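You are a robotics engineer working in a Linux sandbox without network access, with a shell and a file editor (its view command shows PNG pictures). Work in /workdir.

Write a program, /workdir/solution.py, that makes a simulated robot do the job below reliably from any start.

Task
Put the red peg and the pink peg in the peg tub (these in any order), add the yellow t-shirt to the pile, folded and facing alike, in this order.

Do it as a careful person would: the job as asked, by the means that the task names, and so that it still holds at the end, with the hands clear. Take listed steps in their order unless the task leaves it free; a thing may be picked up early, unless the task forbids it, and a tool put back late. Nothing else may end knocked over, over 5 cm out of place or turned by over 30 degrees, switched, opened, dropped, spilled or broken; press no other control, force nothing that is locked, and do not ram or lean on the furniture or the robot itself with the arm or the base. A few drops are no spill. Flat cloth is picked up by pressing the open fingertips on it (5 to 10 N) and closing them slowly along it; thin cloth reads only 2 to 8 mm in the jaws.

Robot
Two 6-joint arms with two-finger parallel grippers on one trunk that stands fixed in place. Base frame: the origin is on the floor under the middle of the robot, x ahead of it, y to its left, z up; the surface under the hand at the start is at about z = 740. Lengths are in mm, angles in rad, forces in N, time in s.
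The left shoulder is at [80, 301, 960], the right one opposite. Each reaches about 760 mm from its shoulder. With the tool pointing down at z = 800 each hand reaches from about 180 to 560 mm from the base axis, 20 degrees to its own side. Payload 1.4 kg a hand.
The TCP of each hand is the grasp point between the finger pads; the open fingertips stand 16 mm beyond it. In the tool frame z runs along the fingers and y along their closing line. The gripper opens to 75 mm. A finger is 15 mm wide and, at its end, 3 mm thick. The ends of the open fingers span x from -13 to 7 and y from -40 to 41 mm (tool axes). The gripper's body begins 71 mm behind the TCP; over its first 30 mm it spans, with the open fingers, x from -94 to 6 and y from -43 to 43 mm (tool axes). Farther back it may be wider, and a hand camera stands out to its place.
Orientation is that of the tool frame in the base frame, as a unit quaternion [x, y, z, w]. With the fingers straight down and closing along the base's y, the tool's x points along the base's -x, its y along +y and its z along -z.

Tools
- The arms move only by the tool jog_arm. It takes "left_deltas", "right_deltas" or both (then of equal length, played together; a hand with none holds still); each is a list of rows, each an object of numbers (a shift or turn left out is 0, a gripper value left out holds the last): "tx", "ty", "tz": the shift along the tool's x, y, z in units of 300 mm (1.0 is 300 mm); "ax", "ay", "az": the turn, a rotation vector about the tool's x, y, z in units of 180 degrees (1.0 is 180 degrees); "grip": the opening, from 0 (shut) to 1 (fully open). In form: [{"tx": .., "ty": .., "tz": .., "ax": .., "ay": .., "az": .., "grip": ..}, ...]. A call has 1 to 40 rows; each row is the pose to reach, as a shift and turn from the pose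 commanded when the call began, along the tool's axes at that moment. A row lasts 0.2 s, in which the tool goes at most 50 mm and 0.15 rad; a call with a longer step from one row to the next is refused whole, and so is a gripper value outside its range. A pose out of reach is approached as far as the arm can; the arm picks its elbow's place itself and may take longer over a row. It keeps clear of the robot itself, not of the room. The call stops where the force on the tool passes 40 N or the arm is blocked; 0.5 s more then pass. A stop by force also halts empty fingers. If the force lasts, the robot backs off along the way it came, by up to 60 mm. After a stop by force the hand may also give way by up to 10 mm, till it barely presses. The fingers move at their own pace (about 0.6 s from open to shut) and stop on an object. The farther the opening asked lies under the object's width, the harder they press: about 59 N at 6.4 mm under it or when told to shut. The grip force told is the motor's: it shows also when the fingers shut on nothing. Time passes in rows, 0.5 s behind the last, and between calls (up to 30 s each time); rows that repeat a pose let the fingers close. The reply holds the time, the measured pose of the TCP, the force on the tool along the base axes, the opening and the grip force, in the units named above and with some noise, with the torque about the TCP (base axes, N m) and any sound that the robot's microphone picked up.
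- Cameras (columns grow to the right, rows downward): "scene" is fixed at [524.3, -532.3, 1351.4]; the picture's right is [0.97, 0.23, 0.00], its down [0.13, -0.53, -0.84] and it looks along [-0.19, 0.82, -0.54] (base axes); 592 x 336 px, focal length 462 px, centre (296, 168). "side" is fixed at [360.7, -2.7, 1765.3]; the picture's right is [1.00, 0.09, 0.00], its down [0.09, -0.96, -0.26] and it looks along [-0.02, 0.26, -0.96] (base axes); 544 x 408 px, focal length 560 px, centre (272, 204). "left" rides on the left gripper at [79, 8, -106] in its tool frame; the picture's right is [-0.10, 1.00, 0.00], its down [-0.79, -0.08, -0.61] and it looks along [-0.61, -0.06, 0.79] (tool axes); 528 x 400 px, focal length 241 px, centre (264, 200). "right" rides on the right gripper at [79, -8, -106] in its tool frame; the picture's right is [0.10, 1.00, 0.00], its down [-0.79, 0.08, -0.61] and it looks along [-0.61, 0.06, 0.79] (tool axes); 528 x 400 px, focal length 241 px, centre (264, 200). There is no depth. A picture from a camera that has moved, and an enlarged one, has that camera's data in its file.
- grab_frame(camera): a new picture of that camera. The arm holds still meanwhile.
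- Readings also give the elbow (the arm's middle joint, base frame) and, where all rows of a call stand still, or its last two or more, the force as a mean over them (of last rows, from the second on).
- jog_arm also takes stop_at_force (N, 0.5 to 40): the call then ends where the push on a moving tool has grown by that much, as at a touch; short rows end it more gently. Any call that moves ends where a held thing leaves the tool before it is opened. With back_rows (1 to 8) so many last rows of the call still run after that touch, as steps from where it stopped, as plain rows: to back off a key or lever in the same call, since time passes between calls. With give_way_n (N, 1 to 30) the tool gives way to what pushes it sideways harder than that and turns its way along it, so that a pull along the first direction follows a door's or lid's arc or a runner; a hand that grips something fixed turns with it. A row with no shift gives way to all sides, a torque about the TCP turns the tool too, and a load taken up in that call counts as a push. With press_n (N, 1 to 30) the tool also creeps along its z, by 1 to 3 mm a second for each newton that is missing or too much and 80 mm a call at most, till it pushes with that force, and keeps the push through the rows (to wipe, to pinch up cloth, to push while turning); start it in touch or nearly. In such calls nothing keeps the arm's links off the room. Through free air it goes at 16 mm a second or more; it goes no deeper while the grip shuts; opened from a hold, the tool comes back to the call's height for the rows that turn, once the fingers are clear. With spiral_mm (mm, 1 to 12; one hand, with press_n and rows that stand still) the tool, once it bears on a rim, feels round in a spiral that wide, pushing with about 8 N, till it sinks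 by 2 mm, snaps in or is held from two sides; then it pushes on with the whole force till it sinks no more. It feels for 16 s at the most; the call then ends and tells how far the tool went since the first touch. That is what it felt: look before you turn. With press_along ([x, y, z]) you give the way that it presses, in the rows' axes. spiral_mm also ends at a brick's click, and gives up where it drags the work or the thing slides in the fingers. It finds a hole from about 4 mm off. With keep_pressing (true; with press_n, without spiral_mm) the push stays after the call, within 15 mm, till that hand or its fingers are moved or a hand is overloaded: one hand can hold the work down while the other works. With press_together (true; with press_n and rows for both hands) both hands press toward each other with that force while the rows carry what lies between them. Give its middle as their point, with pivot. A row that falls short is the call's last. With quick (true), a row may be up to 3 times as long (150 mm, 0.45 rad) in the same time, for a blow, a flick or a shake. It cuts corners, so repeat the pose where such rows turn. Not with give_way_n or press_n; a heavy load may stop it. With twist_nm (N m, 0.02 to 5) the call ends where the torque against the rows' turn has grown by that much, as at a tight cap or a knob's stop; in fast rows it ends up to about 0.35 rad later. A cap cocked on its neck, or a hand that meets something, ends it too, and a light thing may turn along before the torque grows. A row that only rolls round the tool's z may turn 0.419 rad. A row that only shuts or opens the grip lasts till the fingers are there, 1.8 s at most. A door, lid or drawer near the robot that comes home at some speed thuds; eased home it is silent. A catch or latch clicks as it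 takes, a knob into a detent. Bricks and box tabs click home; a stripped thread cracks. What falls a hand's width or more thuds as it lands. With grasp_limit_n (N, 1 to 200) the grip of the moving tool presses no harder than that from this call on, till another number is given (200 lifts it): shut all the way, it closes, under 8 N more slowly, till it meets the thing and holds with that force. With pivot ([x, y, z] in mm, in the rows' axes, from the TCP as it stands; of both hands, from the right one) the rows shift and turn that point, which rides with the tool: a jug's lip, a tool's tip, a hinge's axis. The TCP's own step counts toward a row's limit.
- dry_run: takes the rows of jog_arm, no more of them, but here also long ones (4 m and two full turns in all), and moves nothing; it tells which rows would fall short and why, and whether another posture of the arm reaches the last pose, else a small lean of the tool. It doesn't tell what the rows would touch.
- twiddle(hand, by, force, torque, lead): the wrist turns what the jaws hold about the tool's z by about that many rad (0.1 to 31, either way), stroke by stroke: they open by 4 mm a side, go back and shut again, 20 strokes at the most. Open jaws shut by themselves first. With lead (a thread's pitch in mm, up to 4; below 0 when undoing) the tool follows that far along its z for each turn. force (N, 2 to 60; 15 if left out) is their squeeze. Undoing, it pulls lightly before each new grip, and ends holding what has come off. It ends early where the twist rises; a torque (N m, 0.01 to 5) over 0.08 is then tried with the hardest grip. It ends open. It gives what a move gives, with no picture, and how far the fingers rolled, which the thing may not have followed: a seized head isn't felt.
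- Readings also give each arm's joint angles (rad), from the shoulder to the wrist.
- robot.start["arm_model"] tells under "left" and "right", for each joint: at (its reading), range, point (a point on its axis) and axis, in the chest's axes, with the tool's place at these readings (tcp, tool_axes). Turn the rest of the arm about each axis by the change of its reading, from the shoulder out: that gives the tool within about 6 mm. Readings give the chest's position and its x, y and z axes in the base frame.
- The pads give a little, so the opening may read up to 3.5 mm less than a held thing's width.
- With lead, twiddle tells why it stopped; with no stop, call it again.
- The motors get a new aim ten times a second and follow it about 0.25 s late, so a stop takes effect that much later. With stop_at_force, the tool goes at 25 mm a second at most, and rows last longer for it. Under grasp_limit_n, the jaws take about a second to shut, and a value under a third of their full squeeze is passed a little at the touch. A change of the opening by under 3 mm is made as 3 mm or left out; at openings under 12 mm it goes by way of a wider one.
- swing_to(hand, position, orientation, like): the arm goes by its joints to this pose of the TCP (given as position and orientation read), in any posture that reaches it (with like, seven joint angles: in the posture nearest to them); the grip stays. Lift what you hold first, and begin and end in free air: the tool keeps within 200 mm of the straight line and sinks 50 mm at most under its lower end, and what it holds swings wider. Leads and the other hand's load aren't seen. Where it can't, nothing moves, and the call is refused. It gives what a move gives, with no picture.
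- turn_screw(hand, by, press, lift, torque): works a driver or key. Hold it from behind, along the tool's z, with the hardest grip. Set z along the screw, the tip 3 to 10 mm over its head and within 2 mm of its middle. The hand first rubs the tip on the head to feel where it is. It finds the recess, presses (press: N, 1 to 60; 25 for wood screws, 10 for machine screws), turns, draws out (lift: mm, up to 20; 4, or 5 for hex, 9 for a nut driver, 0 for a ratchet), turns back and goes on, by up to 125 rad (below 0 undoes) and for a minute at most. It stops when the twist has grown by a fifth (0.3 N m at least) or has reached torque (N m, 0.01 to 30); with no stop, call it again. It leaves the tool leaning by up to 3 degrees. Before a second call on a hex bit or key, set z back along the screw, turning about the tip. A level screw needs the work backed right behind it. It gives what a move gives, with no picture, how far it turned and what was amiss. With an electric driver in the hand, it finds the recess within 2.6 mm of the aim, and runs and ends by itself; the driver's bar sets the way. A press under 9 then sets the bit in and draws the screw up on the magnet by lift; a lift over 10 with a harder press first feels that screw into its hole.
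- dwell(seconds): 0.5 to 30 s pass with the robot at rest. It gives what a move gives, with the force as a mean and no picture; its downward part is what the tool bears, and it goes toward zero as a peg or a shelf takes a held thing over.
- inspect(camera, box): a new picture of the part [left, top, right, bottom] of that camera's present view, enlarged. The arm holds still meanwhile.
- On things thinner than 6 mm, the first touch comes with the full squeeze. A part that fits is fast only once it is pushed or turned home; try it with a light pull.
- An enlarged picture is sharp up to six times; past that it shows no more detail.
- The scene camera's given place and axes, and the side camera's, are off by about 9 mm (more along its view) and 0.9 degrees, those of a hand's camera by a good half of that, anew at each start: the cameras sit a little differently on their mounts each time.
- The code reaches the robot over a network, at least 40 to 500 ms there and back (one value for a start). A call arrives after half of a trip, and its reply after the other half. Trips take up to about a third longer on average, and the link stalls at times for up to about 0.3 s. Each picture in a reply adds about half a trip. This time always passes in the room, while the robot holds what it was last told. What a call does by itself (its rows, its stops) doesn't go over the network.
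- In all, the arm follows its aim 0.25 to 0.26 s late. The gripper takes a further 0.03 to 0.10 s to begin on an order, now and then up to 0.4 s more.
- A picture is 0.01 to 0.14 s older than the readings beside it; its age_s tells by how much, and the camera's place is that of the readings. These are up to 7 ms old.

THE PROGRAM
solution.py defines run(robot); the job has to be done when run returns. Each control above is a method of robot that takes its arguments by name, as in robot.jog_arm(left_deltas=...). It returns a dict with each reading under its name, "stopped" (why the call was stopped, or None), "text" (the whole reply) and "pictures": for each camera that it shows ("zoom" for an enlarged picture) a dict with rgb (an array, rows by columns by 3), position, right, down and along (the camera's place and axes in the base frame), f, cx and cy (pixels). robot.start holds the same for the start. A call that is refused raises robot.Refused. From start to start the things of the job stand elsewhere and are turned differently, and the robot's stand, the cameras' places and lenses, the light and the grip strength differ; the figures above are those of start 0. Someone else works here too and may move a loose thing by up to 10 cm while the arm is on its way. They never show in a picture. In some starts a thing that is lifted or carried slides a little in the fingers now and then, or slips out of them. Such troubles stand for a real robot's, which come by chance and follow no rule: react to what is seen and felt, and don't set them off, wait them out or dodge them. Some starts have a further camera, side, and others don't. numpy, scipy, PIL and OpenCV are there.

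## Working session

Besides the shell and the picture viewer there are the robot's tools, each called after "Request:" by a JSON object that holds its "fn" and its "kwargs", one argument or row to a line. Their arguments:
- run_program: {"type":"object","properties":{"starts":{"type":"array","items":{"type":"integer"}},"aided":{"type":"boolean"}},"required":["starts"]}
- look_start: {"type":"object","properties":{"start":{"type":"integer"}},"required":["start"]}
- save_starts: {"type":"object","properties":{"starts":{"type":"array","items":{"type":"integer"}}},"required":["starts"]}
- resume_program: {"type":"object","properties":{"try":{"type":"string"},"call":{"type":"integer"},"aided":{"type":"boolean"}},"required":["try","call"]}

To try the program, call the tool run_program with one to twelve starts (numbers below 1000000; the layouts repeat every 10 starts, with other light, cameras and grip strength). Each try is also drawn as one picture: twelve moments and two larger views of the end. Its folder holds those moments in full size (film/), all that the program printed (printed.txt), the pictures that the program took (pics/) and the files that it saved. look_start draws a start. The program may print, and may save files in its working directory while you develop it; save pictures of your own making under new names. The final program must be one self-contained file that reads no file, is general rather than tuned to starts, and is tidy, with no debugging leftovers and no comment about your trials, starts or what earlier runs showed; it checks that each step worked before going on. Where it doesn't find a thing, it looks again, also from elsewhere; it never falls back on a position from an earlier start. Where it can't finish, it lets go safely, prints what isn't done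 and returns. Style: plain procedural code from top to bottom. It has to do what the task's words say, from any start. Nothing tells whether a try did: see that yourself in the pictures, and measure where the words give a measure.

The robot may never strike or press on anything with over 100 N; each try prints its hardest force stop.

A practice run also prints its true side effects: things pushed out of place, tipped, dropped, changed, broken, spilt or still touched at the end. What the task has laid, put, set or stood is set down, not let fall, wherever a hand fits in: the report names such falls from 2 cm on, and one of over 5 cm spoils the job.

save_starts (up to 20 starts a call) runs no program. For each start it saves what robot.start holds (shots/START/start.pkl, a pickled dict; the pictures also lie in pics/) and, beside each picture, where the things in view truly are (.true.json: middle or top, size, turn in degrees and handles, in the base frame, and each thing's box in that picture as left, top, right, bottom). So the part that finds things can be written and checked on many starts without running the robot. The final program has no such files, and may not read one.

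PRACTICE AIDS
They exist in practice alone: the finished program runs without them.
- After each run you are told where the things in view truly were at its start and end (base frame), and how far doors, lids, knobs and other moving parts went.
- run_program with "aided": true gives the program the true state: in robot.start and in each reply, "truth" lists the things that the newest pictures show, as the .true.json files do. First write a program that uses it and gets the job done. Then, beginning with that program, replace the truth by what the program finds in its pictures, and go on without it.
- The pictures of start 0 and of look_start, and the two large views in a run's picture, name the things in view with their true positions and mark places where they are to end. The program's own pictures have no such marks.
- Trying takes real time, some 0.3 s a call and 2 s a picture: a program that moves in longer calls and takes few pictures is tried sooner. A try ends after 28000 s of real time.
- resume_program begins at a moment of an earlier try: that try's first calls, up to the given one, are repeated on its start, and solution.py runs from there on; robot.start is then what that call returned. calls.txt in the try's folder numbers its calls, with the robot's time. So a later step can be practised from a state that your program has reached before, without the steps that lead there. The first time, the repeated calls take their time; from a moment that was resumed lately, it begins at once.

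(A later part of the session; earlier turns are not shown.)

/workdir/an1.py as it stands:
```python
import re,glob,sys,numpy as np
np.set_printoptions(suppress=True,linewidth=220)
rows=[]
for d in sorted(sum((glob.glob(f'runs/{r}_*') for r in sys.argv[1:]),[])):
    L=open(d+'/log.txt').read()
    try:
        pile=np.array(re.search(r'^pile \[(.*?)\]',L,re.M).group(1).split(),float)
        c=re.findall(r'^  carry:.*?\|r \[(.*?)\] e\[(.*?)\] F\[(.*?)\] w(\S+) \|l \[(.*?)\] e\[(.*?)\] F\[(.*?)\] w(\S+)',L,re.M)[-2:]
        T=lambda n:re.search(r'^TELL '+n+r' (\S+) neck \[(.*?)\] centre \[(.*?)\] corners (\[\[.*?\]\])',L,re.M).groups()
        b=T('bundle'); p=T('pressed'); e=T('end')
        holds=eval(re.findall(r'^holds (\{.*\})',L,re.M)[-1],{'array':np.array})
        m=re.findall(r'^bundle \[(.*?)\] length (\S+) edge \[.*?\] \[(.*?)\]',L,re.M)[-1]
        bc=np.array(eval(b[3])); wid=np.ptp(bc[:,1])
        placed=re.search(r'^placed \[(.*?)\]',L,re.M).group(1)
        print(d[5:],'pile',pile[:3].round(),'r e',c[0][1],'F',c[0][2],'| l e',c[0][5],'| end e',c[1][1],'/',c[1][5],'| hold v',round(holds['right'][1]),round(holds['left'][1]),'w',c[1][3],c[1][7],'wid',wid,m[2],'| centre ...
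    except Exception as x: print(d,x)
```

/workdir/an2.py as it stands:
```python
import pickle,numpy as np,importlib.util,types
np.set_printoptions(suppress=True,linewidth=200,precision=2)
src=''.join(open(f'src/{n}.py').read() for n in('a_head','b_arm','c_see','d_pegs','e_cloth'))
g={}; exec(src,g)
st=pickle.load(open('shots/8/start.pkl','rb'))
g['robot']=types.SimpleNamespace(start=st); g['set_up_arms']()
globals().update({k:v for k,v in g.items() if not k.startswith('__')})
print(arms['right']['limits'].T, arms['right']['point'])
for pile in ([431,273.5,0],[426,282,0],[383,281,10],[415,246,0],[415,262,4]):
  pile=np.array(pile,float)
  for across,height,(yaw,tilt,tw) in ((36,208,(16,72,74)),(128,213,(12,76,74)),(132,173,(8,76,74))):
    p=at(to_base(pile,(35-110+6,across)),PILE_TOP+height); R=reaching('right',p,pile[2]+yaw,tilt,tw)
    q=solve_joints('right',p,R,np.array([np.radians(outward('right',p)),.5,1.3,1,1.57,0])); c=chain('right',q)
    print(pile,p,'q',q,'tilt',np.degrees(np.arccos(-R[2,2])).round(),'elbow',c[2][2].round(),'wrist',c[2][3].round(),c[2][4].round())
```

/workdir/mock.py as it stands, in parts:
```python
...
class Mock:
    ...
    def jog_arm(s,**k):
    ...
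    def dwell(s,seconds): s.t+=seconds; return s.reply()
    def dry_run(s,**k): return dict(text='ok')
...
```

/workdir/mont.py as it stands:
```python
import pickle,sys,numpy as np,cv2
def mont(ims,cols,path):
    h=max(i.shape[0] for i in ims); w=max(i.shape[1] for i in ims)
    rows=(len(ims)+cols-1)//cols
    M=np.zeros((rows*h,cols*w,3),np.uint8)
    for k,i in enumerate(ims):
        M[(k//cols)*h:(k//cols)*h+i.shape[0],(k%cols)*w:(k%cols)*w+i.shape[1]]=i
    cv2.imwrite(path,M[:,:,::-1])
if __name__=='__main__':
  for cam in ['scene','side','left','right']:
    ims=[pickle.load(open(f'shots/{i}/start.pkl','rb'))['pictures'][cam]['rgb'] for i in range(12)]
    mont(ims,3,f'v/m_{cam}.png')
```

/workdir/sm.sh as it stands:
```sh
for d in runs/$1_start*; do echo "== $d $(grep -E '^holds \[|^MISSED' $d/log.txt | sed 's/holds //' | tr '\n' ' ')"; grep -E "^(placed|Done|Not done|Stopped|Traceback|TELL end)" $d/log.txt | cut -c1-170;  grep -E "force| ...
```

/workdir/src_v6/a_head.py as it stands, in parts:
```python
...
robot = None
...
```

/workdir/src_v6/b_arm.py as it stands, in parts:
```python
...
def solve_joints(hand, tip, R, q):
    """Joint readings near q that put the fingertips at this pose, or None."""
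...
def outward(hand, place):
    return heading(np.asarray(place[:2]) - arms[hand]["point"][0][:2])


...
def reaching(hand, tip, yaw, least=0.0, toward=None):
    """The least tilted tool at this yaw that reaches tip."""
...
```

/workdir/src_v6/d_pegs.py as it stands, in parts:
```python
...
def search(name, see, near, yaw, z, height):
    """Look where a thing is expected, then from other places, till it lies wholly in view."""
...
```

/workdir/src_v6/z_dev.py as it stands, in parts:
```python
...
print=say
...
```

```bash
cd /workdir; python3 an1.py 038 | tr -s ' '; sh sm.sh 038 | cut -c1-200; python3 rr.py 4 1.5 -165,165,-160,160,797 038 placed
```

```text
038_start80 pile [415. 232. 4.] r e 4 -3 -14 F 2 1 3 | l e -5 -2 -4 | end e 6 5 8 / -1 1 2 | hold v -22 -35 w 5.4 5.8 wid 240 230. 256. | centre -7. -25. placed 1. -1. -22. -21. end -8. -25.
038_start81 pile [411. 234. 5.] r e 2 -3 -15 F 2 1 4 | l e -6 -1 -4 | end e 1 2 0 / -6 2 -1 | hold v -23 -36 w 3.5 5.6 wid 273 239. 266. | centre 5. 1. placed 20. 5. -4. -7. end 8. 10.
038_start82 pile [407. 229. 5.] r e 9 4 -7 F 1 1 3 | l e -5 0 -9 | end e 8 4 7 / -5 0 -6 | hold v -18 -40 w 3.6 5.3 wid 263 235. 265. | centre -14. 1. placed -1. -7. -0. -6. end -15. 4.
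038_start83 pile [417. 245. 3.] r e -2 -1 -14 F 1 0 4 | l e -4 -2 -3 | end e 2 2 2 / -3 0 2 | hold v -25 -39 w 4.8 5.4 wid 268 229. 267. | centre -8. -2. placed -1. -10. 0. -8. end -8. 3.
038_start84 pile [416. 240. 8.] r e 2 -3 -12 F 2 0 3 | l e -3 -1 -6 | end e 4 1 2 / -3 0 2 | hold v -23 -40 w 3.2 6.4 wid 267 236. 265. | centre -8. -5. placed 6. -6. -9. -7. end -7. 5.
038_start85 pile [415. 247. 10.] r e 2 -2 -13 F 0 1 4 | l e -3 -2 -2 | end e 1 1 -1 / -5 0 1 | hold v -23 -48 w 3.4 7.4 wid 262 226. 261. | centre -1. -2. placed 16. 0. -3. -5. end -1. 5.
038_start86 pile [418. 266. 12.] r e 0 -2 -15 F 1 0 4 | l e -2 -2 0 | end e -1 2 1 / -4 -1 1 | hold v -23 -38 w 3.6 4.6 wid 273 228. 256. | centre -6. 1. placed 8. -7. 6. -9. end -4. 12.
038_start87 pile [417. 250. 8.] r e 1 0 -9 F 1 0 4 | l e -3 1 -2 | end e -1 1 0 / -4 1 -2 | hold v -23 -37 w 4.3 4.8 wid 272 225. 270. | centre -7. -3. placed 6. -5. -5. -9. end -9. -2.
038_start88 pile [428. 263. 5.] r e -1 0 -11 F 2 1 4 | l e -4 -1 -3 | end e 4 3 4 / -2 -2 2 | hold v -21 -47 w 3.8 6.4 wid 254 230. 269. | centre -3. -11. placed 10. 0. -11. -9. end -2. -8.
038_start89 pile [413. 246. 5.] r e 1 -2 -14 F 2 0 4 | l e -3 1 -3 | end e 2 4 2 / -3 -3 2 | hold v -24 -38 w 4.1 4.9 wid 262 229. 257. | centre 2. -1. placed 17. 3. -6. -6. end 2. 3.
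038_start98 pile [419. 264. 9.] r e 0 -2 -13 F 1 1 4 | l e -3 -2 -3 | end e 1 1 1 / -2 -3 1 | hold v -22 -46 w 6.5 6.5 wid 264 233. 266. | centre -11. -1. placed 1. -7. -2. -9. end -11. 9.
038_start99 pile [421. 240. 5.] r e 2 -3 -12 F 2 1 3 | l e -3 0 -3 | end e 2 0 1 / -2 1 1 | hold v -22 -46 w 4.1 5.0 wid 256 228. 264. | centre -7. -3. placed 5. -3. -4. -8. end -9. -4.
== runs/038_start80 [1.8, 2.3] [3.0, 3.4] [3.7, 2.8] [5.8, 5.9] 
placed [  1.  -1. -22. -21.]
Done.
TELL end 816.0 neck [107. -20.] centre [ -8. -25.] corners [[-86, -128], [105, -110], [86, 74], [-118, 57]] ends [[86, 26], [87, -60], [25, 23], [11, 50]] 0.28
== runs/038_start81 [1.9, 2.2] [2.1, 3.8] [3.0, 1.9] [5.8, 4.0] 
placed [20.  5. -4. -7.]
Done.
TELL end 820.0 neck [117.  12.] centre [ 8. 10.] corners [[81, -98], [118, 93], [-94, 87], [-90, -73]] ends [[112, 39], [87, -39], [55, 60], [39, 87]] 0.27
== runs/038_start82 MISSED ['left'] [1.4, 2.6] [2.4, 2.6] [2.4, 3.1] [4.1, 2.9] [5.3, 4.3] 
placed [-1. -7. -0. -6.]
Done.
TELL end 814.0 neck [102.  15.] centre [-15.   4.] corners [[-104, -92], [99, -82], [112, 70], [-122, 86]] ends [[85, 33], [47, -41], [28, 56], [6, 78]] 0.28
  pick_peg:772 t=157.7 r=232 |l [276 262 756] e[-23 -11  12] F[0 0 8] w35.5 stopped in row 8 (left hand): the force on the tool passed its limit at 42 N (the readings are from after the stop); the com
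== runs/038_start83 [2.4, 2.0] [2.7, 2.7] [3.1, 2.0] [5.4, 6.1] 
placed [ -1. -10.   0.  -8.]
Done.
TELL end 815.0 neck [103.  12.] centre [-8.  3.] corners [[-91, -93], [81, -98], [97, 91], [-115, 77]] ends [[79, 15], [91, -33], [33, 55], [16, 73]] 0.27
== runs/038_start84 [1.9, 1.9] [2.9, 3.5] [3.5, 2.6] [6.4, 3.8] 
placed [ 6. -6. -9. -7.]
Done.
TELL end 816.0 neck [108.   1.] centre [-7.  5.] corners [[-100, -90], [101, -85], [93, 100], [-111, 89]] ends [[84, 48], [54, -60], [34, 55], [19, 90]] 0.29
== runs/038_start85 [1.9, 1.6] [2.5, 2.8] [3.1, 2.2] MISSED ['left'] [4.3, 4.3] [7.8, 4.0] 
placed [16.  0. -3. -5.]
Done.
TELL end 815.0 neck [109.   4.] centre [-1.  5.] corners [[-91, -83], [82, -98], [107, 94], [-103, 83]] ends [[112, 52], [63, -46], [38, 51], [26, 89]] 0.26
== runs/038_start86 [1.8, 2.6] [2.6, 3.0] [3.0, 2.0] [4.8, 4.0] 
placed [ 8. -7.  6. -9.]
Done.
TELL end 814.0 neck [106.   4.] centre [-4. 12.] corners [[-91, -76], [97, -81], [102, 94], [-107, 89]] ends [[89, 15], [87, -35], [36, 72], [27, 86]] 0.26
== runs/038_start87 [1.9, 2.0] [2.4, 3.3] [2.8, 2.7] [4.8, 5.3] 
placed [ 6. -5. -5. -9.]
Done.
TELL end 813.0 neck [101.   6.] centre [-9. -2.] corners [[-96, -98], [89, -101], [96, 86], [-115, 74]] ends [[94, 13], [80, -59], [28, 50], [8, 74]] 0.27
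== runs/038_start88 [2.6, 1.9] [2.2, 2.9] [3.2, 2.6] MISSED ['left'] [4.5, 6.1] [6.4, 6.1] 
placed [ 10.   0. -11.  -9.]
Done.
TELL end 817.0 neck [110.   3.] centre [-2. -8.] corners [[-85, -113], [96, -105], [93, 91], [-111, 59]] ends [[97, 52], [85, -54], [31, 42], [14, 72]] 0.28
== runs/038_start89 [2.9, 2.6] [2.0, 2.6] [2.9, 2.9] [5.2, 4.6] 
placed [17.  3. -6. -6.]
Done.
TELL end 813.0 neck [116.   1.] centre [2. 3.] corners [[-76, -95], [108, -87], [108, 92], [-103, 86]] ends [[96, 20], [96, -16], [32, 52], [28, 81]] 0.28
== runs/038_start98 [1.9, 2.5] [2.5, 3.1] [2.2, 2.2] MISSED ['left'] [4.3, 7.4] [6.5, 7.4] 
placed [ 1. -7. -2. -9.]
Done.
TELL end 816.0 neck [106.   6.] centre [-11.   9.] corners [[-97, -88], [83, -88], [102, 94], [-118, 90]] ends [[76, 15], [55, -82], [34, 57], [16, 87]] 0.28
== runs/038_start99 MISSED ['left'] [0.0, 2.5] [2.7, 2.5] [2.0, 2.8] [2.5, 2.2] MISSED ['left'] [4.2, 4.5] [5.2, 4.5] 
placed [ 5. -3. -4. -8.]
Done.
TELL end 813.0 neck [108.   4.] centre [-9. -4.] corners [[-92, -103], [123, -49], [97, 91], [-118, 67]] ends [[79, 12], [70, -42], [32, 49], [18, 78]] 0.28
12
```

View /workdir/v/p.png

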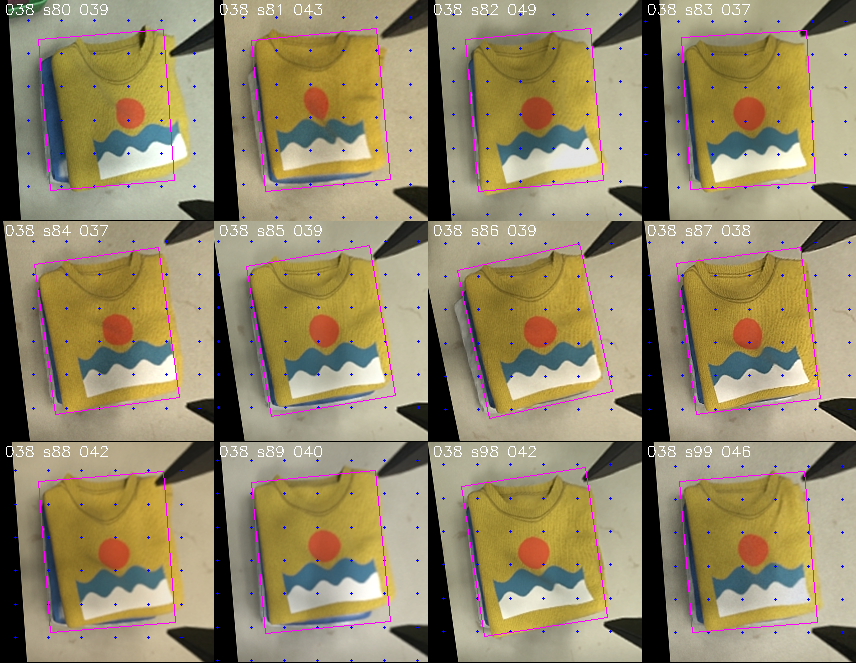

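```bash
cd /workdir; grep -n -B22 -A25 "passed its limit" runs/038_start82/log.txt | cut -c1-330; grep -E "carry|lay_on|leave_on|TELL" runs/038_start80/log.txt | tail -12 | cut -c1-200
```

```text
56-  go:351 t=119.8 r=178 |l [335 296 860] e[-18 -14 -40] F[ 8  0 -2] w74.9 
57-  view024_left
58-  go:351 t=123.8 r=183 |l [279 226 867] e[-12 -12 -33] F[7 0 1] w74.9 
59-  view025_left
60-  pick_peg:766 t=129.0 r=189 |l [274 230 757] e[-24 -15 -32] F[1 0 7] w36.0 
61-  view026_left
62-pink peg [299. 245.  -3.  84.  24.] None
63-  go:351 t=132.7 r=194 |l [289 230 866] e[ -3 -15 -34] F[ 0 -1 -3] w74.9 
64-  view027_left
65-  pick_peg:766 t=137.2 r=199 |l [274 244 758] e[-25 -15 -31] F[1 0 8] w35.8 
66-  view028_left
67-pink peg [298. 259.  -4.  83.  23.] None
68-  go:351 t=140.8 r=206 |l [287 243 868] e[ -5 -16 -32] F[ 1 -1 -4] w74.9 
69-  view029_left
70-  pick_peg:766 t=145.2 r=212 |l [271 248 758] e[-26 -17 -31] F[1 0 8] w35.8 
71-  view030_left
72-pink peg [298. 264.  -3.  84.  23.] None
73-  go:351 t=148.9 r=219 |l [286 247 869] e[ -5 -18 -31] F[ 0 -1 -4] w74.9 
74-  view031_left
75-  pick_peg:766 t=153.2 r=225 |l [276 263 758] e[-24 -16 -31] F[ 2 -1  7] w35.8 
76-  view032_left
77-pink peg [300. 279.  -4.  84.  22.] [324. 272.  -1.  47.   6.]
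78:  pick_peg:772 t=157.7 r=232 |l [276 262 756] e[-23 -11  12] F[0 0 8] w35.5 stopped in row 8 (left hand): the force on the tool passed its limit at 42 N (the readings are from after the stop); the commanded pose is now the measured one
79-  pick_peg:775 t=159.6 r=235 |l [301 273 823] e[ 2  0 -4] F[ 0 -2 -5] w35.8 
80-  go:351 t=161.4 r=237 |l [303 278 898] e[10 -1 -2] F[-1 -1 -2] w74.9 
81-  view033_left
82-  pick_peg:766 t=165.8 r=243 |l [295 277 782] e[-7  0 -7] F[-1  1  3] w35.8 
83-  view034_left
84-pink peg [302. 278.  -3.  84.  23.] [304. 275.  -3.  86.  23.]
85-  pick_peg:772 t=170.2 r=249 |l [298 274 740] e[-3 -2 -4] F[ 0  3 10] w35.8 
86-  pick_peg:774 t=172.3 r=252 |l [299 273 740] e[-3 -2 -4] F[-2  1 10] w17.3 
87-  pick_peg:775 t=173.9 r=255 |l [305 274 822] e[ 3 -1 -5] F[ 0  0 -4] w17.3 
88-  place_peg:787 t=179.8 r=264 |l [653 504 826] e[ -2   5 -14] F[-13  -5   1] w17.3 
89-  view035_left
90-tub [681. 507. -89. 141. 100.] [ 663  552   68 4322 1188 1019    0  828]
91-  place_peg:797 t=185.1 r=274 |l [685 513 760] e[7 7 2] F[-16  -7   5] w17.3 
92-  settle:335 t=186.4 r=276 |l [684 511 762] e[5 5 4] F[ 7  4 -2] w17.3 
93-  settle:335 t=187.4 r=278 |l [682 510 762] e[3 4 4] F[16  8 -2] w17.3 
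94-  place_peg:799 t=190.0 r=282 |l [655 499 833] e[ 0  0 -7] F[17  7 -2] w27.1 
95-  go:351 t=192.1 r=284 |l [581 448 939] e[ 2 -2 -1] F[13  6  3] w74.9 
96-  view036_left
97-  go:351 t=199.8 r=293 |l [417  62 994] e[-4 -1 -6] F[-11   9  -7] w74.9 
98-  view037_left
99-  rest:367 t=205.8 r=301 |l [270 360 922] e[ 0  1 -8] F[6 2 1] w74.9 
100-flat [241.2  50.3   0.3] [241.1  52.5  -0.4] 1.0 1.0
101-  pinch:876 t=209.1 r=305 |r [ 584 -196  833] e[8 2 6] F[-16  -3  -2] w28.3 |l [ 296 -108  819] e[-3 -2 -8] F[-4  7  1] w37.9 
102-  press_down:848 t=211.0 r=308 |r [ 579 -199  766] e[4 0 6] F[0 1 3] w28.3 |l [ 295 -106  754] e[-4  1 -6] F[1 0 3] w37.9 
103-  settle:335 t=212.0 r=309 |r [ 581 -196  767] e[6 3 7] F[2 0 0] w28.3 |l [ 300 -106  756] e[ 0  0 -4] F[ 1 -1 -5] w37.9 
  carry:897 t=201.8 r=631 |l [586 -30 753] e[-2 -1 -3] F[-6  4  2] w3.0 |r [316  82 756] e[1 1 0] F[1 1 4] w2.2 
  carry:897 t=230.5 r=827 |l [ 283   83 1002] e[ 4 -2  0] F[-6  3 -5] w3.6 |r [ 285  -87 1002] e[4 1 0] F[-7 -2 -6] w2.8 
  carry:897 t=237.5 r=917 |l [478  71 757] e[-1 -1  0] F[-9  4  4] w3.6 |r [ 492 -100  754] e[-3  2 -3] F[-9 -3  3] w2.8 
TELL bundle 787.0 neck [  97. -238.] centre [ -23. -252.] corners [[-132, -377], [69, -376], [100, -151], [-106, -137]] ends [[69, -368], [69, -213], [0, -290], [1, -314]] 0.36
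  carry:897 t=296.6 r=1134 |r [344 351 942] e[  4  -3 -14] F[2 1 3] w5.5 |l [483 358 938] e[-5 -2 -4] F[1 0 4] w5.8 
  carry:897 t=301.1 r=1201 |r [361 169 808] e[6 5 8] F[1 2 5] w5.4 |l [500 176 802] e[-1  1  2] F[-19   6   1] w5.8 
  leave_on_pile:1191 t=307.1 r=1305 |r [362 171 811] e[ 16 143 -59] F[ 0 -1  0] w22.4 
  leave_on_pile:1189 t=313.5 r=1414 |l [498 171 799] e[-4 -4 -1] F[-12   7   1] w5.4 
  leave_on_pile:1191 t=321.6 r=1520 |l [525  42 873] e[1 1 3] F[ 14 -10   3] w22.4 
TELL laid 817.0 neck [108. -16.] centre [ -7. -24.] corners [[-83, -132], [106, -106], [85, 78], [-119, 57]] ends [[87, 27], [87, -56], [24, 24], [11, 52]] 0.29
TELL pressed 817.0 neck [107. -19.] centre [ -7. -25.] corners [[-89, -131], [106, -109], [86, 74], [-119, 57]] ends [[87, 27], [87, -59], [25, 23], [10, 49]] 0.29
TELL end 816.0 neck [107. -20.] centre [ -8. -25.] corners [[-86, -128], [105, -110], [86, 74], [-118, 57]] ends [[86, 26], [87, -60], [25, 23], [11, 50]] 0.28
```

```bash
cd /workdir; sed -n 38,57p runs/038_start82/log.txt | cut -c1-400; echo; grep -n -A8 "t=301.1" runs/038_start80/log.txt | cut -c1-600; grep -n -E "^ *1[67][0-9] " runs/038_start80/calls.txt | head -12; head -c 1500 runs/038_start80/printed.txt
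```

```text
  view018_left
  view019_scene
  go:351 t=84.1 r=100 |l [291 247 899] e[ 1 -1 -1] F[7 0 1] w74.9 
  view020_left
  pick_peg:766 t=89.1 r=109 |l [286 284 789] e[-4  0  0] F[0 0 4] w36.0 
  view021_left
red peg [290. 285.  -0.  82.  23.] [292. 283.   1.  87.  23.]
  pick_peg:772 t=93.6 r=118 |l [290 284 744] e[0 0 0] F[0 0 4] w36.0 
  pick_peg:774 t=95.7 r=121 |l [289 283 742] e[-1  0 -2] F[-2  1  4] w16.8 
  pick_peg:775 t=97.3 r=126 |l [297 283 827] e[7 0 0] F[ 1 -1 -5] w16.8 
  place_peg:787 t=103.5 r=142 |l [683 508 833] e[-6  2 -7] F[-18  -7  -1] w16.8 
  view022_left
tub [696. 514. -90. 140.  92.] [ 305   52   24 7796  332    0    0  131]
  place_peg:797 t=109.0 r=160 |l [716 519 754] e[ 3  5 -2] F[7 3 2] w16.8 
  place_peg:799 t=111.3 r=165 |l [720 521 760] e[ 32  15 -80] F[ 8  4 -1] w26.9 
    > left hand out of reach, approached as far as the arm can: row 1 (row 1: the arm is stretched; short by 0.0 mm and 0.07 rad)
  go:351 t=114.0 r=169 |l [594 442 902] e[ -1 -14 -38] F[ 6  3 -1] w74.9 
  view023_left
  go:351 t=119.8 r=178 |l [335 296 860] e[-18 -14 -40] F[ 8  0 -2] w74.9 
  view024_left

153:  carry:897 t=301.1 r=1201 |r [361 169 808] e[6 5 8] F[1 2 5] w5.4 |l [500 176 802] e[-1  1  2] F[-19   6   1] w5.8 
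154-  leave_on_pile:1191 t=307.1 r=1305 |r [362 171 811] e[ 16 143 -59] F[ 0 -1  0] w22.4 
155-    > right hand out of reach, approached as far as the arm can: row 1 (row 1: the arm can't take that pose from this posture; short by 0.0 mm and 0.07 rad)
156-  rest:367 t=311.1 r=1368 |r [ 260 -374  893] e[-10 -14 -37] F[-7  2 -3] w22.4 
157-  leave_on_pile:1189 t=313.5 r=1414 |l [498 171 799] e[-4 -4 -1] F[-12   7   1] w5.4 
158-  leave_on_pile:1191 t=321.6 r=1520 |l [525  42 873] e[1 1 3] F[ 14 -10   3] w22.4 
159-  rest:367 t=324.6 r=1523 |l [268 360 933] e[-2  0  3] F[6 2 2] w22.4 
160-TELL laid 817.0 neck [108. -16.] centre [ -7. -24.] corners [[-83, -132], [106, -106], [85, 78], [-119, 57]] ends [[87, 27], [87, -56], [24, 24], [11, 52]] 0.29
161-  go:351 t=328.4 r=1528 |r [320 180 844] e[-10  -3 -16] F[-4 -6  3] w0.0 
160:160 296.6 s jog_arm
161:161 301.1 s jog_arm
162:162 307.1 s jog_arm
163:163 311.1 s jog_arm
164:164 313.5 s jog_arm
165:165 321.6 s jog_arm
166:166 324.6 s jog_arm
167:167 324.7 s grab_frame
168:168 328.4 s jog_arm
169:169 331.7 s jog_arm
170:170 335.3 s jog_arm
171:171 339.1 s jog_arm
```

```bash
cd /workdir; cat > an3.py <<'EOF'
import re,glob,sys,numpy as np
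for d in sorted(sum((glob.glob(f'runs/{r}_*') for r in sys.argv[2:]),[])):
    for l in open(d+'/log.txt'):
        es=[np.array(e.split(),float) for e in re.findall(r' e\[(.*?)\]',l)]
        if (es and max(np.linalg.norm(e) for e in es)>float(sys.argv[1])) or l.startswith('    >'): print(d[5:],l.rstrip()[:190])
EOF
python3 an3.py 19 027 031 032 038 | grep -v 038_start82 | head -70
```

```text
031_start52   place_peg:799 t=135.1 r=188 |l [672 512 861] e[ 5  6 21] F[ 4  0 -3] w26.5
031_start53   drag_by_side:1002 t=170.2 r=301 |r [ 578 -174  741] e[-8 46 -4] F[-1  0 -1] w2.3 |l [318 -86 750] e[-6 45  0] F[ 0  1 -1] w0.2 stopped in row 6 (left hand): the held thing left the tool; t
031_start56   drag_by_side:1002 t=146.3 r=351 |r [ 547 -116  745] e[-42  75  -2] F[14 14 -3] w2.1 |l [369 -97 749] e[ 1  4 -1] F[-6 10  3] w3.1
032_start62   lay_on_pile:1184 t=319.5 r=1516 |l [493  25 890] e[12 -9 20] F[ 3 -3  2] w21.4
038_start80   leave_on_pile:1191 t=307.1 r=1305 |r [362 171 811] e[ 16 143 -59] F[ 0 -1  0] w22.4
038_start80     > right hand out of reach, approached as far as the arm can: row 1 (row 1: the arm can't take that pose from this posture; short by 0.0 mm and 0.07 rad)
038_start80   rest:367 t=311.1 r=1368 |r [ 260 -374  893] e[-10 -14 -37] F[-7  2 -3] w22.4
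038_start80   go:351 t=328.4 r=1528 |r [320 180 844] e[-10  -3 -16] F[-4 -6  3] w0.0
```

```bash
cd /workdir; grep -n -B6 -A10 "e\[-42" runs/031_start56/log.txt | cut -c1-260; echo; grep -h "    >" runs/0*/log.txt | cut -c1-260 | sed 's/by [0-9.]* mm and [0-9.]* rad/by X/g' | sort | uniq -c | sort -rn | head -30; grep -rh -B1 "out of reach, appr" runs/0[0-2]*/log.txt | cut -c1-250 | tail -40
```

```text
80-  press_down:848 t=138.4 r=199 |r [ 535 -100  757] e[ 0 -2 -3] F[1 2 3] w28.1 |l [295  -2 758] e[-3  3 -2] F[1 0 4] w37.7 
81-  settle:335 t=139.2 r=200 |l [299  -6 760] e[ 0 -1  0] F[-1  2 -2] w37.7 
82-  press_down:850 t=141.5 r=229 |r [ 534 -100  739] e[ 0 -1 -3] F[-4 -1  9] w28.1 |l [298  -5 742] e[0 0 0] F[ 0  0 12] w37.7 
83-  pinch:881 t=143.3 r=284 |r [532 -86 739] e[-1 -2  3] F[-14  -8   7] w2.1 |l [314   3 742] e[ 1 -4  1] F[-2 -3 11] w3.1 
84-holds [3.1, 2.1]
85-holds {'right': array([ 333.92975217, -236.48110703]), 'left': array([ 112.9297492 , -146.43077365])}
86:  drag_by_side:1002 t=146.3 r=351 |r [ 547 -116  745] e[-42  75  -2] F[14 14 -3] w2.1 |l [369 -97 749] e[ 1  4 -1] F[-6 10  3] w3.1 
87-  let_go:912 t=149.0 r=411 |l [325 -52 828] e[-1 -1  3] F[ 6 -7 -2] w24.2 
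88-  rest:367 t=152.4 r=451 |l [271 360 929] e[ 1  0 -1] F[-8 -3 -4] w24.2 
89-  carry:897 t=156.4 r=524 |r [587 -43 754] e[-2  2 -2] F[2 1 3] w2.1 
90-  let_go:912 t=159.0 r=553 |r [526 -56 832] e[-1  1  1] F[12  5  0] w24.2 
91-  rest:367 t=162.0 r=562 |r [ 272 -360  929] e[ 2  0 -1] F[ 7 -1  2] w24.2 
92-  go:351 t=165.5 r=566 |r [ 429 -129  999] e[-1  1 -1] F[-10  -7  -6] w74.9 
93-  view028_right
94-sleeve [-150. -166. -156. -154. -144. -136. -126. -130. -128. -118.]
95-  rest:367 t=170.7 r=573 |r [ 270 -360  929] e[ 0  0 -1] F[ 7 -1  3] w74.9 
96-  go:351 t=174.2 r=577 |l [438 243 999] e[ 0  0 -1] F[-10   4  -7] w74.9 

      3     > right hand out of reach, approached as far as the arm can: row 3 (row 3: the arm would meet the other arm; short by X)
      3     > right hand out of reach, approached as far as the arm can: row 12 (row 12: joint 4 at its end (1 is at the shoulder); short by X)
      3     > left hand out of reach, approached as far as the arm can: row 1 (row 1: the arm would meet the robot's body; short by X)
      2     > right hand out of reach, approached as far as the arm can: row 1 (row 1: the arm would meet the other arm; short by X)
      2     > left hand out of reach, approached as far as the arm can: row 8 (row 8: the arm would meet the robot's body; short by X)
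      2     > left hand out of reach, approached as far as the arm can: row 14 (row 14: joint 4 at its end (1 is at the shoulder); short by X)
      2     > heard: thud
      1     > right hand out of reach, approached as far as the arm can: row 7 (row 7: the arm would meet the robot's body; short by X)
      1     > right hand out of reach, approached as far as the arm can: row 3 (row 3: the arm is stretched; short by X)
      1     > right hand out of reach, approached as far as the arm can: row 2 (row 2: the arm is stretched; short by X)
      1     > right hand out of reach, approached as far as the arm can: row 16 (row 16: the arm is stretched; short by X)
      1     > right hand out of reach, approached as far as the arm can: row 11 (row 11: joint 4 at its end (1 is at the shoulder); short by X)
      1     > right hand out of reach, approached as far as the arm can: row 1 (row 1: the arm can't take that pose from this posture; short by X)
      1     > left hand out of reach, approached as far as the arm can: row 8 (row 8: joint 4 at its end (1 is at the shoulder); short by X)
      1     > left hand out of reach, approached as far as the arm can: row 6 (row 6: the arm can't take that pose from this posture; short by X)
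      1     > left hand out of reach, approached as far as the arm can: row 5 (row 5: the arm would meet the robot's body; short by X)
      1     > left hand out of reach, approached as far as the arm can: row 5 (row 5: the arm can't take that pose from this posture; short by X)
      1     > left hand out of reach, approached as far as the arm can: row 4 (row 4: the arm can't take that pose from this posture; short by X)
      1     > left hand out of reach, approached as far as the arm can: row 3 (row 3: the arm would meet the other arm; short by X)
      1     > left hand out of reach, approached as far as the arm can: row 2 (row 2: the arm would meet the robot's body; short by X)
      1     > left hand out of reach, approached as far as the arm can: row 2 (row 2: joint 4 at its end (1 is at the shoulder); short by X)
      1     > left hand out of reach, approached as far as the arm can: row 15 (row 15: the arm would meet the other arm; short by X)
      1     > left hand out of reach, approached as far as the arm can: row 13 (row 13: joint 4 at its end (1 is at the shoulder); short by X)
      1     > left hand out of reach, approached as far as the arm can: row 12 (row 12: joint 4 at its end (1 is at the shoulder); short by X)
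      1     > left hand out of reach, approached as far as the arm can: row 1 (row 1: the arm is stretched; short by X)
    > left hand out of reach, approached as far as the arm can: row 2 (row 2: the arm would meet the robot's body; short by 19.0 mm and 0.0 rad)
  press_down:794 t=63.0 r=75 |r [ 536 -148  775] e[ 2  1 34] F[1 0 4] w30.0 |l [211 -51 804] e[ 0  2 63] F[0 1 4] w32.5 
    > left hand out of reach, approached as far as the arm can: row 1 (row 1: the arm would meet the robot's body; short by 18.0 mm and 0.017 rad)
  pinch:812 t=64.4 r=83 |r [ 521 -146  743] e[-13 -13 -32] F[2 1 2] w26.0 |l [211 -51 804] e[-16  -2   0] F[ 1 -1  4] w27.6 
    > left hand out of reach, approached as far as the arm can: row 1 (row 1: the arm would meet the robot's body; short by 22.0 mm and 0.087 rad)
--
  fold_in_half:954 t=150.9 r=713 |l [479  95 762] e[ 56 -52 -82] F[-5  9  3] w25.8 |r [480 -58 759] e[ 50  60 -85] F[ -8 -11   5] w25.6 
    > left hand out of reach, approached as far as the arm can: row 3 (row 3: the arm would meet the other arm; short by 4.0 mm and 0.052 rad)
--
  press_down:792 t=66.0 r=82 |r [534 -93 759] e[0 2 1] F[0 0 3] w35.9 |l [215  -3 768] e[-1 -1 10] F[1 0 5] w40.0 
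    > left hand out of reach, approached as far as the arm can: row 5 (row 5: the arm would meet the robot's body; short by 11.0 mm and 0.0 rad)
  press_down:794 t=66.8 r=89 |r [532 -94 740] e[-2  0 -1] F[0 1 7] w35.9 |l [215  -3 768] e[-1  0 27] F[1 0 4] w40.0 
    > left hand out of reach, approached as far as the arm can: row 1 (row 1: the arm would meet the robot's body; short by 15.0 mm and 0.017 rad)
--
  lay_on_pile:1004 t=280.4 r=801 |r [363 105 763] e[  18 -236 -194] F[-1  1 -6] w3.6 |l [490 115 766] e[  10 -228 -191] F[ 3  0 -4] w2.9 
    > right hand out of reach, approached as far as the arm can: row 3 (row 3: the arm would meet the other arm; short by 5.0 mm and 0.035 rad)
--
  lay_on_pile:1006 t=281.9 r=820 |r [363 116 784] e[ 15 -46 -16] F[ 0  0 -4] w3.6 |l [491 120 797] e[  9 -43  -3] F[10 -5  0] w2.9 
    > right hand out of reach, approached as far as the arm can: row 1 (row 1: the arm would meet the other arm; short by 15.0 mm and 0.017 rad)
--
  pick_peg:748 t=76.0 r=92 |l [274 342 748] e[0 2 4] F[0 2 6] w35.9 
    > left hand out of reach, approached as far as the arm can: row 8 (row 8: the arm would meet the robot's body; short by 4.0 mm and 0.0 rad)
--
  lay_on_pile:1004 t=280.4 r=818 |r [334  94 756] e[  22 -253 -201] F[-2  0 -5] w1.6 |l [467  92 761] e[  20 -239 -196] F[ 9 -3 -4] w2.3 
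    > right hand out of reach, approached as far as the arm can: row 3 (row 3: the arm would meet the other arm; short by 13.0 mm and 0.07 rad)
--
  lay_on_pile:1004 t=263.3 r=699 |r [351  98 759] e[  -1 -232 -198] F[-1  0 -5] w3.9 |l [491 103 766] e[  -3 -221 -191] F[ 7 -3 -4] w2.3 
    > right hand out of reach, approached as far as the arm can: row 3 (row 3: the arm would meet the other arm; short by 10.0 mm and 0.07 rad)
--
  lay_on_pile:1006 t=264.5 r=713 |r [356 114 788] e[ 11 -33 -12] F[ 0  0 -4] w3.9 |l [489 110 794] e[  2 -28  -6] F[ 8 -4 -1] w2.3 
    > right hand out of reach, approached as far as the arm can: row 1 (row 1: the arm would meet the other arm; short by 14.0 mm and 0.017 rad)
--
  fold_side:877 t=156.2 r=265 |l [599 280 814] e[-11   4   2] F[-19   1  -2] w29.8 |r [304 207 811] e[-3  5 -1] F[ -5 -12  -1] w31.5 
    > left hand out of reach, approached as far as the arm can: row 15 (row 15: the arm would meet the other arm; short by 12.0 mm and 0.017 rad)
--
  press_down:818 t=301.1 r=1004 |r [287 131 746] e[3 1 4] F[-2 -2  9] w38.0 |l [454 137 745] e[1 2 3] F[-1  1 10] w38.0 
    > right hand out of reach, approached as far as the arm can: row 7 (row 7: the arm would meet the robot's body; short by 4.0 mm and 0.017 rad)
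--
  pick_peg:755 t=76.6 r=89 |l [275 343 748] e[0 2 4] F[0 2 4] w35.9 
    > left hand out of reach, approached as far as the arm can: row 8 (row 8: the arm would meet the robot's body; short by 3.0 mm and 0.0 rad)
```

```bash
cd /workdir; cat > an4.py <<'EOF'
exec(open('an2.py').read().split('for pile in')[0])
import glob,re,sys
for d in sorted(glob.glob('runs/038_*')+glob.glob('runs/032_*')):
    L=open(d+'/log.txt').read()
    pile=np.array(re.search(r'^pile \[(.*?)\]',L,re.M).group(1).split(),float)
    c=re.findall(r'^  carry:.*?\|r \[(.*?)\] e\[(.*?)\]',L,re.M)[-1]
    p=np.array(c[0].split(),float)-np.array(c[1].split(),float); out=[]
    for yaw,tilt in((0,68),(-4,60),(-6,56)):
        R=reaching('right',p,pile[2]+yaw,tilt,74)
        out.append(solve_joints('right',p,R,np.array([np.radians(outward('right',p)),.5,1.3,1,1.57,0])))
    print(d[5:],p,'e',c[1],out[-1],out[0])
EOF
python3 an4.py
```

```text
[[-2.58 -1.54  0.03 -1.54  0.03 -2.06]
 [ 3.02  2.06  3.05  1.54  3.11  2.06]] [[  59.98 -300.02  919.1 ]
 [  71.59 -283.73  960.  ]
 [ 162.84 -156.07 1172.3 ]
 [ 309.02   48.48 1192.9 ]
 [ 332.43   81.37 1119.3 ]
 [ 309.12   49.98 1083.6 ]]
032_start62 [340. 170. 800.] e 1 1 2 [ 0.83  0.78  1.91 -0.49  1.19  1.17] [ 0.82  0.86  2.02 -0.89  1.13  1.15]
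032_start63 [361. 185. 800.] e 4 3 6 [ 0.82  0.84  1.77 -0.4   1.18  1.11] [ 0.81  0.9   1.89 -0.81  1.12  1.09]
032_start64 [352. 183. 800.] e 2 2 0 [ 0.84  0.81  1.81 -0.42  1.2   1.06] [ 0.82  0.88  1.92 -0.82  1.14  1.03]
032_start65 [357. 182. 800.] e 1 3 3 [ 0.83  0.82  1.79 -0.41  1.19  1.06] [ 0.81  0.89  1.91 -0.81  1.13  1.03]
032_start66 [346. 190. 800.] e 0 1 1 [ 0.86  0.82  1.8  -0.42  1.21  1.07] [ 0.84  0.88  1.92 -0.83  1.16  1.04]
032_start67 [355. 169. 800.] e 1 0 0 [ 0.81  0.8   1.85 -0.44  1.17  1.08] [ 0.79  0.87  1.97 -0.85  1.11  1.06]
032_start68 [362. 207. 800.] e 6 3 6 [ 0.85  0.88  1.67 -0.36  1.21  1.14] [ 0.84  0.94  1.8  -0.76  1.15  1.12]
032_start69 [357. 154. 800.] e 3 3 3 [ 0.78  0.77  1.9  -0.46  1.15  1.1 ] [ 0.76  0.85  2.01 -0.87  1.08  1.08]
032_start70 [343. 178. 800.] e 0 2 0 [ 0.84  0.79  1.87 -0.46  1.2   1.14] [ 0.83  0.87  1.98 -0.87  1.14  1.11]
032_start71 [349. 170. 800.] e 1 2 0 [ 0.82  0.79  1.87 -0.45  1.18  1.05] [ 0.81  0.86  1.98 -0.86  1.12  1.03]
032_start76 [343. 183. 800.] e 2 2 4 [ 0.85  0.8   1.84 -0.45  1.21  1.1 ] [ 0.84  0.87  1.96 -0.85  1.15  1.08]
032_start78 [356. 187. 800.] e 1 1 1 [ 0.84  0.83  1.78 -0.41  1.19  1.12] [ 0.82  0.9   1.9  -0.81  1.13  1.09]
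038_start80 [355. 164. 800.] e 6 5 8 [ 0.8   0.78  1.87 -0.44  1.17  1.04] [ 0.79  0.86  1.98 -0.85  1.1   1.02]
038_start81 [349. 166. 800.] e 1 2 0 [ 0.82  0.78  1.88 -0.45  1.18  1.03] [ 0.8   0.85  2.   -0.86  1.12  1.01]
038_start82 [351. 156. 800.] e 8 4 7 [ 0.8   0.76  1.91 -0.46  1.16  1.02] [ 0.78  0.84  2.03 -0.87  1.1   1.  ]
038_start83 [353. 181. 800.] e 2 2 2 [ 0.83  0.81  1.81 -0.42  1.19  1.07] [ 0.82  0.88  1.93 -0.83  1.13  1.05]
038_start84 [354. 168. 800.] e 4 1 2 [ 0.82  0.79  1.85 -0.43  1.18  0.98] [ 0.8   0.85  1.97 -0.84  1.11  0.96]
038_start85 [362. 175. 800.] e  1  1 -1 [ 0.82  0.81  1.79 -0.4   1.18  0.95] [ 0.8   0.87  1.92 -0.8   1.11  0.93]
038_start86 [368. 191. 800.] e -1  2  1 [ 0.83  0.85  1.7  -0.35  1.19  0.92] [ 0.82  0.9   1.84 -0.75  1.13  0.89]
038_start87 [360. 180. 800.] e -1  1  0 [ 0.82  0.82  1.78 -0.4   1.18  0.99] [ 0.81  0.88  1.91 -0.8   1.12  0.97]
038_start88 [364. 193. 800.] e 4 3 4 [ 0.83  0.86  1.72 -0.37  1.19  1.05] [ 0.82  0.91  1.84 -0.77  1.13  1.03]
038_start89 [353. 178. 800.] e 2 4 2 [ 0.83  0.81  1.82 -0.42  1.19  1.04] [ 0.81  0.87  1.94 -0.83  1.13  1.01]
038_start98 [362. 191. 800.] e 1 1 1 [ 0.84  0.84  1.73 -0.37  1.2   0.98] [ 0.82  0.9   1.86 -0.78  1.14  0.96]
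038_start99 [361. 172. 800.] e 2 0 1 [ 0.81  0.81  1.81 -0.41  1.17  1.03] [ 0.79  0.88  1.93 -0.82  1.11  1.01]
```

```bash
cd /workdir; cp solution.py /tmp/keep.py; cat > solution.py <<'EOF'
import numpy as np
def run(robot):
    def show(n,r): print(n,r['time'],r['left_position'],r['left_orientation'],r['stopped'],[l for l in r['text'].split('\n') if 'reach' in l or 'short' in l]); return r
    s=show('start',dict(robot.start,stopped=None,text=''))
    import re
    def row(r):
        m=re.search(r"can: row (\d+)",r['text']); return int(m.group(1)) if m else None
    for name,d in (('out',dict(tx=-40/300)),('in',dict(tx=30/300,ty=-30/300))):
        n=14
        r=show(name,robot.jog_arm(left_deltas=[{k:v*i for k,v in d.items()} for i in range(1,n+1)])); k=row(r) or n
        r=show('hold',robot.jog_arm(left_deltas=[dict(grip=0.5)]))
        r=show('back %d'%k,robot.jog_arm(left_deltas=[{a:-v*i for a,v in d.items()} for i in range(1,k+1)]))
        r=show('swing',robot.swing_to(hand='left',position=s['left_position'],orientation=s['left_orientation'],like=r['left_joint angles']))
        print(r['text'][:700])
        r=show('after',robot.jog_arm(left_deltas=[dict(grip=1.0)]))
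EOF
```

```text
(no output)
```

Request:
{"fn": "run_program", "kwargs": {
  "starts": [0],
  "aided": true
}}

```text
start 0: the program ran to its end; ended at 14 s after 10 calls; force stops 0; side effects: none; picture: runs/039_start0/film.png
truly, at the start (base frame, mm): red peg middle [286.0, 262.0, 748.0], turned -32.0 degrees; peg tub middle [622.0, 402.0, 757.0], turned -75.0 degrees; pink peg middle [454.0, 266.0, 748.0], turned -16.0 degrees; yellow t-shirt middle [491.0, 50.0, 742.0], its own corners (two of the hem, then the upper outer ends) [[259.0, -117.0, 742.0], [260.0, 216.0, 742.0], [606.0, 302.0, 743.0], [606.0, -203.0, 743.0]], the middle of its top edge [694.0, 50.0, 742.0], 100% lying open; folded blue t-shirt middle [376.0, 452.0, 771.0], turned -88.0 degrees; folded white t-shirt middle [374.0, 456.0, 750.0], turned -91.0 degrees; side panel middle [285.0, -345.0, 768.0], turned -90.0 degrees; side panel middle [337.0, -345.0, 768.0], turned -90.0 degrees; green roof middle [425.0, -341.0, 750.0], turned -90.0 degrees
truly, at the end (base frame, mm): red peg middle [286.0, 262.0, 748.0], turned -32.0 degrees; peg tub middle [622.0, 402.0, 757.0], turned -75.0 degrees; pink peg middle [454.0, 266.0, 748.0], turned -16.0 degrees; yellow t-shirt middle [491.0, 50.0, 742.0], its own corners (two of the hem, then the upper outer ends) [[259.0, -117.0, 742.0], [260.0, 216.0, 742.0], [606.0, 302.0, 743.0], [606.0, -203.0, 743.0]], the middle of its top edge [694.0, 50.0, 742.0], 100% lying open; folded blue t-shirt middle [376.0, 452.0, 771.0], turned -88.0 degrees; folded white t-shirt middle [374.0, 456.0, 750.0], turned -91.0 degrees; side panel middle [285.0, -345.0, 768.0], turned -90.0 degrees; side panel middle [337.0, -345.0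, 768.0], turned -90.0 degrees; green roof middle [425.0, -341.0, 750.0], turned -90.0 degrees
start 0.0 [340.3, 323.5, 950.0] [0.011, 1.0, 0.005, 0.004] None []
out 1.4 [485.5, 323.5, 951.9] [0.014, 1.0, 0.007, 0.022] None ['left hand out of reach, approached as far as the arm can: row 4 (row 4: joint 4 at its end (1 is at the shoulder); short by 19.0 mm and 0.0 rad)']
hold 2.5 [481.0, 323.0, 953.9] [0.013, 1.0, 0.006, 0.014] None []
back 4 4.0 [317.5, 320.3, 948.3] [0.008, 1.0, 0.004, -0.014] None []
swing 5.0 [335.6, 321.3, 950.3] [0.009, 1.0, 0.005, 0.005] None []
time: 5.0
left_position: [335.6, 321.3, 950.3]
left_orientation: [0.009, 1.0, 0.005, 0.005]
left_force: [-7.1, -0.7, -3.4]
left_torque: [0.03, 0.02, 0.08]
left_grip_width: 38.1
left_finger_force: 0.0
left_joint angles: [-0.059, 0.182, 0.0, 1.745, 1.206, 1.581, -0.077]
left_elbow: [127.0, 303.9, 1220.1]
right_position: [272.4, -3.8, 951.4]
right_orientation: [-0.009, 1.0, 0.004, 0.006]
right_force: [0.4, 0.8, 0.0]
right_torque: [-0.03, 0.02, 0.01]
right_grip_width: 75.0
right_finger_force: 0.1
right_joint angles: [0.86, 0.459, 0.0, 1.37, 1.299, 1.574, 0.843]
right_elbow: [149.1, -195.9, 1197.0]
chest position: [-0.1, 0.0, 960.0]
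chest axes: [[1.0, 0.0, 0.0], [0.0, 1.0, 0.0], [0.0, 0.0, 1.0]]
after 6.0 [335.7, 321.4, 950.3] [0.009, 1.0, 0.006, 0.005] None []
in 8.7 [36.1, 42.9, 943.4] [0.028, 1.0, 0.012, -0.003] None ["left hand out of reach, approached as far as the arm can: row 10 (row 10: the arm would meet the robot's body; short by 5.0 mm and 0.0 rad)"]
hold 9.7 [36.0, 41.5, 943.4] [0.014, 1.0, 0.012, -0.003] None []
back 10 12.4 [342.2, 326.6, 949.6] [-0.005, 1.0, 0.01, 0.007] None []
swing 13.3 [342.9, 326.3, 950.0] [0.006, 1.0, 0.01, 0.008] None []
time: 13.3
left_position: [342.9, 326.3, 950.0]
left_orientation: [0.006, 1.0, 0.01, 0.008]
left_force: [-0.4, 0.4, -0.9]
left_torque: [0.04, -0.09, 0.01]
left_grip_width: 38.1
left_finger_force: 0.0
left_joint angles: [-0.07, 0.201, 0.0, 1.719, 1.203, 1.588, -0.082]
left_elbow: [133.0, 304.9, 1218.9]
right_position: [272.4, -3.8, 951.4]
right_orientation: [-0.009, 1.0, 0.004, 0.006]
right_force: [0.0, -0.2, 0.7]
right_torque: [0.05, 0.02, 0.0]
right_grip_width: 75.0
right_finger_force: 0.1
right_joint angles: [0.86, 0.459, 0.0, 1.37, 1.299, 1.574, 0.843]
right_elbow: [149.1, -195.9, 1197.0]
chest position: [-0.1, 0.0, 960.0]
chest axes: [[1.0, 0.0, 0.0], [0.0, 1.0, 0.0], [0.0, 0.0, 1.0]]
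after 14.4 [342.9, 326.2, 949.9] [0.006, 1.0, 0.01, 0.009] None []
```

```bash
cd /workdir; cut -c1-330 runs/039_start0/printed.txt
```

```text
start 0.0 [340.3, 323.5, 950.0] [0.011, 1.0, 0.005, 0.004] None []
out 1.4 [485.5, 323.5, 951.9] [0.014, 1.0, 0.007, 0.022] None ['left hand out of reach, approached as far as the arm can: row 4 (row 4: joint 4 at its end (1 is at the shoulder); short by 19.0 mm and 0.0 rad)']
hold 2.5 [481.0, 323.0, 953.9] [0.013, 1.0, 0.006, 0.014] None []
back 4 4.0 [317.5, 320.3, 948.3] [0.008, 1.0, 0.004, -0.014] None []
swing 5.0 [335.6, 321.3, 950.3] [0.009, 1.0, 0.005, 0.005] None []
time: 5.0
left_position: [335.6, 321.3, 950.3]
left_orientation: [0.009, 1.0, 0.005, 0.005]
left_force: [-7.1, -0.7, -3.4]
left_torque: [0.03, 0.02, 0.08]
left_grip_width: 38.1
left_finger_force: 0.0
left_joint angles: [-0.059, 0.182, 0.0, 1.745, 1.206, 1.581, -0.077]
left_elbow: [127.0, 303.9, 1220.1]
right_position: [272.4, -3.8, 951.4]
right_orientation: [-0.009, 1.0, 0.004, 0.006]
right_force: [0.4, 0.8, 0.0]
right_torque: [-0.03, 0.02, 0.01]
right_grip_width: 75.0
right_finger_force: 0.1
right_joint angles: [0.86, 0.459, 0.0, 1.37, 1.299, 1.574, 0.843]
right_elbow: [149.1, -195.9, 1197.0]
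chest position: [-0.1, 0.0, 960.0]
chest axes: [[1.0, 0.0, 0.0], [0.0, 1.0, 0.0], [0.0, 0.0, 1.0]]
after 6.0 [335.7, 321.4, 950.3] [0.009, 1.0, 0.006, 0.005] None []
in 8.7 [36.1, 42.9, 943.4] [0.028, 1.0, 0.012, -0.003] None ["left hand out of reach, approached as far as the arm can: row 10 (row 10: the arm would meet the robot's body; short by 5.0 mm and 0.0 rad)"]
hold 9.7 [36.0, 41.5, 943.4] [0.014, 1.0, 0.012, -0.003] None []
back 10 12.4 [342.2, 326.6, 949.6] [-0.005, 1.0, 0.01, 0.007] None []
swing 13.3 [342.9, 326.3, 950.0] [0.006, 1.0, 0.01, 0.008] None []
time: 13.3
left_position: [342.9, 326.3, 950.0]
left_orientation: [0.006, 1.0, 0.01, 0.008]
left_force: [-0.4, 0.4, -0.9]
left_torque: [0.04, -0.09, 0.01]
left_grip_width: 38.1
left_finger_force: 0.0
left_joint angles: [-0.07, 0.201, 0.0, 1.719, 1.203, 1.588, -0.082]
left_elbow: [133.0, 304.9, 1218.9]
right_position: [272.4, -3.8, 951.4]
right_orientation: [-0.009, 1.0, 0.004, 0.006]
right_force: [0.0, -0.2, 0.7]
right_torque: [0.05, 0.02, 0.0]
right_grip_width: 75.0
right_finger_force: 0.1
right_joint angles: [0.86, 0.459, 0.0, 1.37, 1.299, 1.574, 0.843]
right_elbow: [149.1, -195.9, 1197.0]
chest position: [-0.1, 0.0, 960.0]
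chest axes: [[1.0, 0.0, 0.0], [0.0, 1.0, 0.0], [0.0, 0.0, 1.0]]
after 14.4 [342.9, 326.2, 949.9] [0.006, 1.0, 0.01, 0.009] None []
```

```bash
cd /workdir; grep -n -E " (103.5|109.0|111.3|114.0) s" runs/038_start82/calls.txt; cat > solution.py <<'EOF'
import numpy as np
def run(robot):
    def show(n,r): print(n,r['time'],r['left_position'],r['left_orientation'],r['left_joint angles'],r['left_force'],r['left_grip_width'],r.get('stopped'),[l for l in r['text'].split('\n') if 'reach' in l or 'short' in l]); return r
    show('start',robot.start)
    show('dwell',robot.dwell(seconds=1))
    print(robot.dry_run(left_deltas=[dict(tx=0.0)])['text'])
    show('same',robot.jog_arm(left_deltas=[dict(tx=0.0)]))
    show('open',robot.jog_arm(left_deltas=[dict(grip=27/75)],grasp_limit_n=200))
    show('dwell',robot.dwell(seconds=1))
    show('back',robot.jog_arm(left_deltas=[dict(tz=-0.05*i) for i in range(1,5)]))
    show('back',robot.jog_arm(left_deltas=[dict(tz=-0.05*i) for i in range(1,5)]))
EOF
```

```text
57:57 103.5 s jog_arm
60:60 109.0 s jog_arm
61:61 111.3 s jog_arm
62:62 114.0 s jog_arm
```

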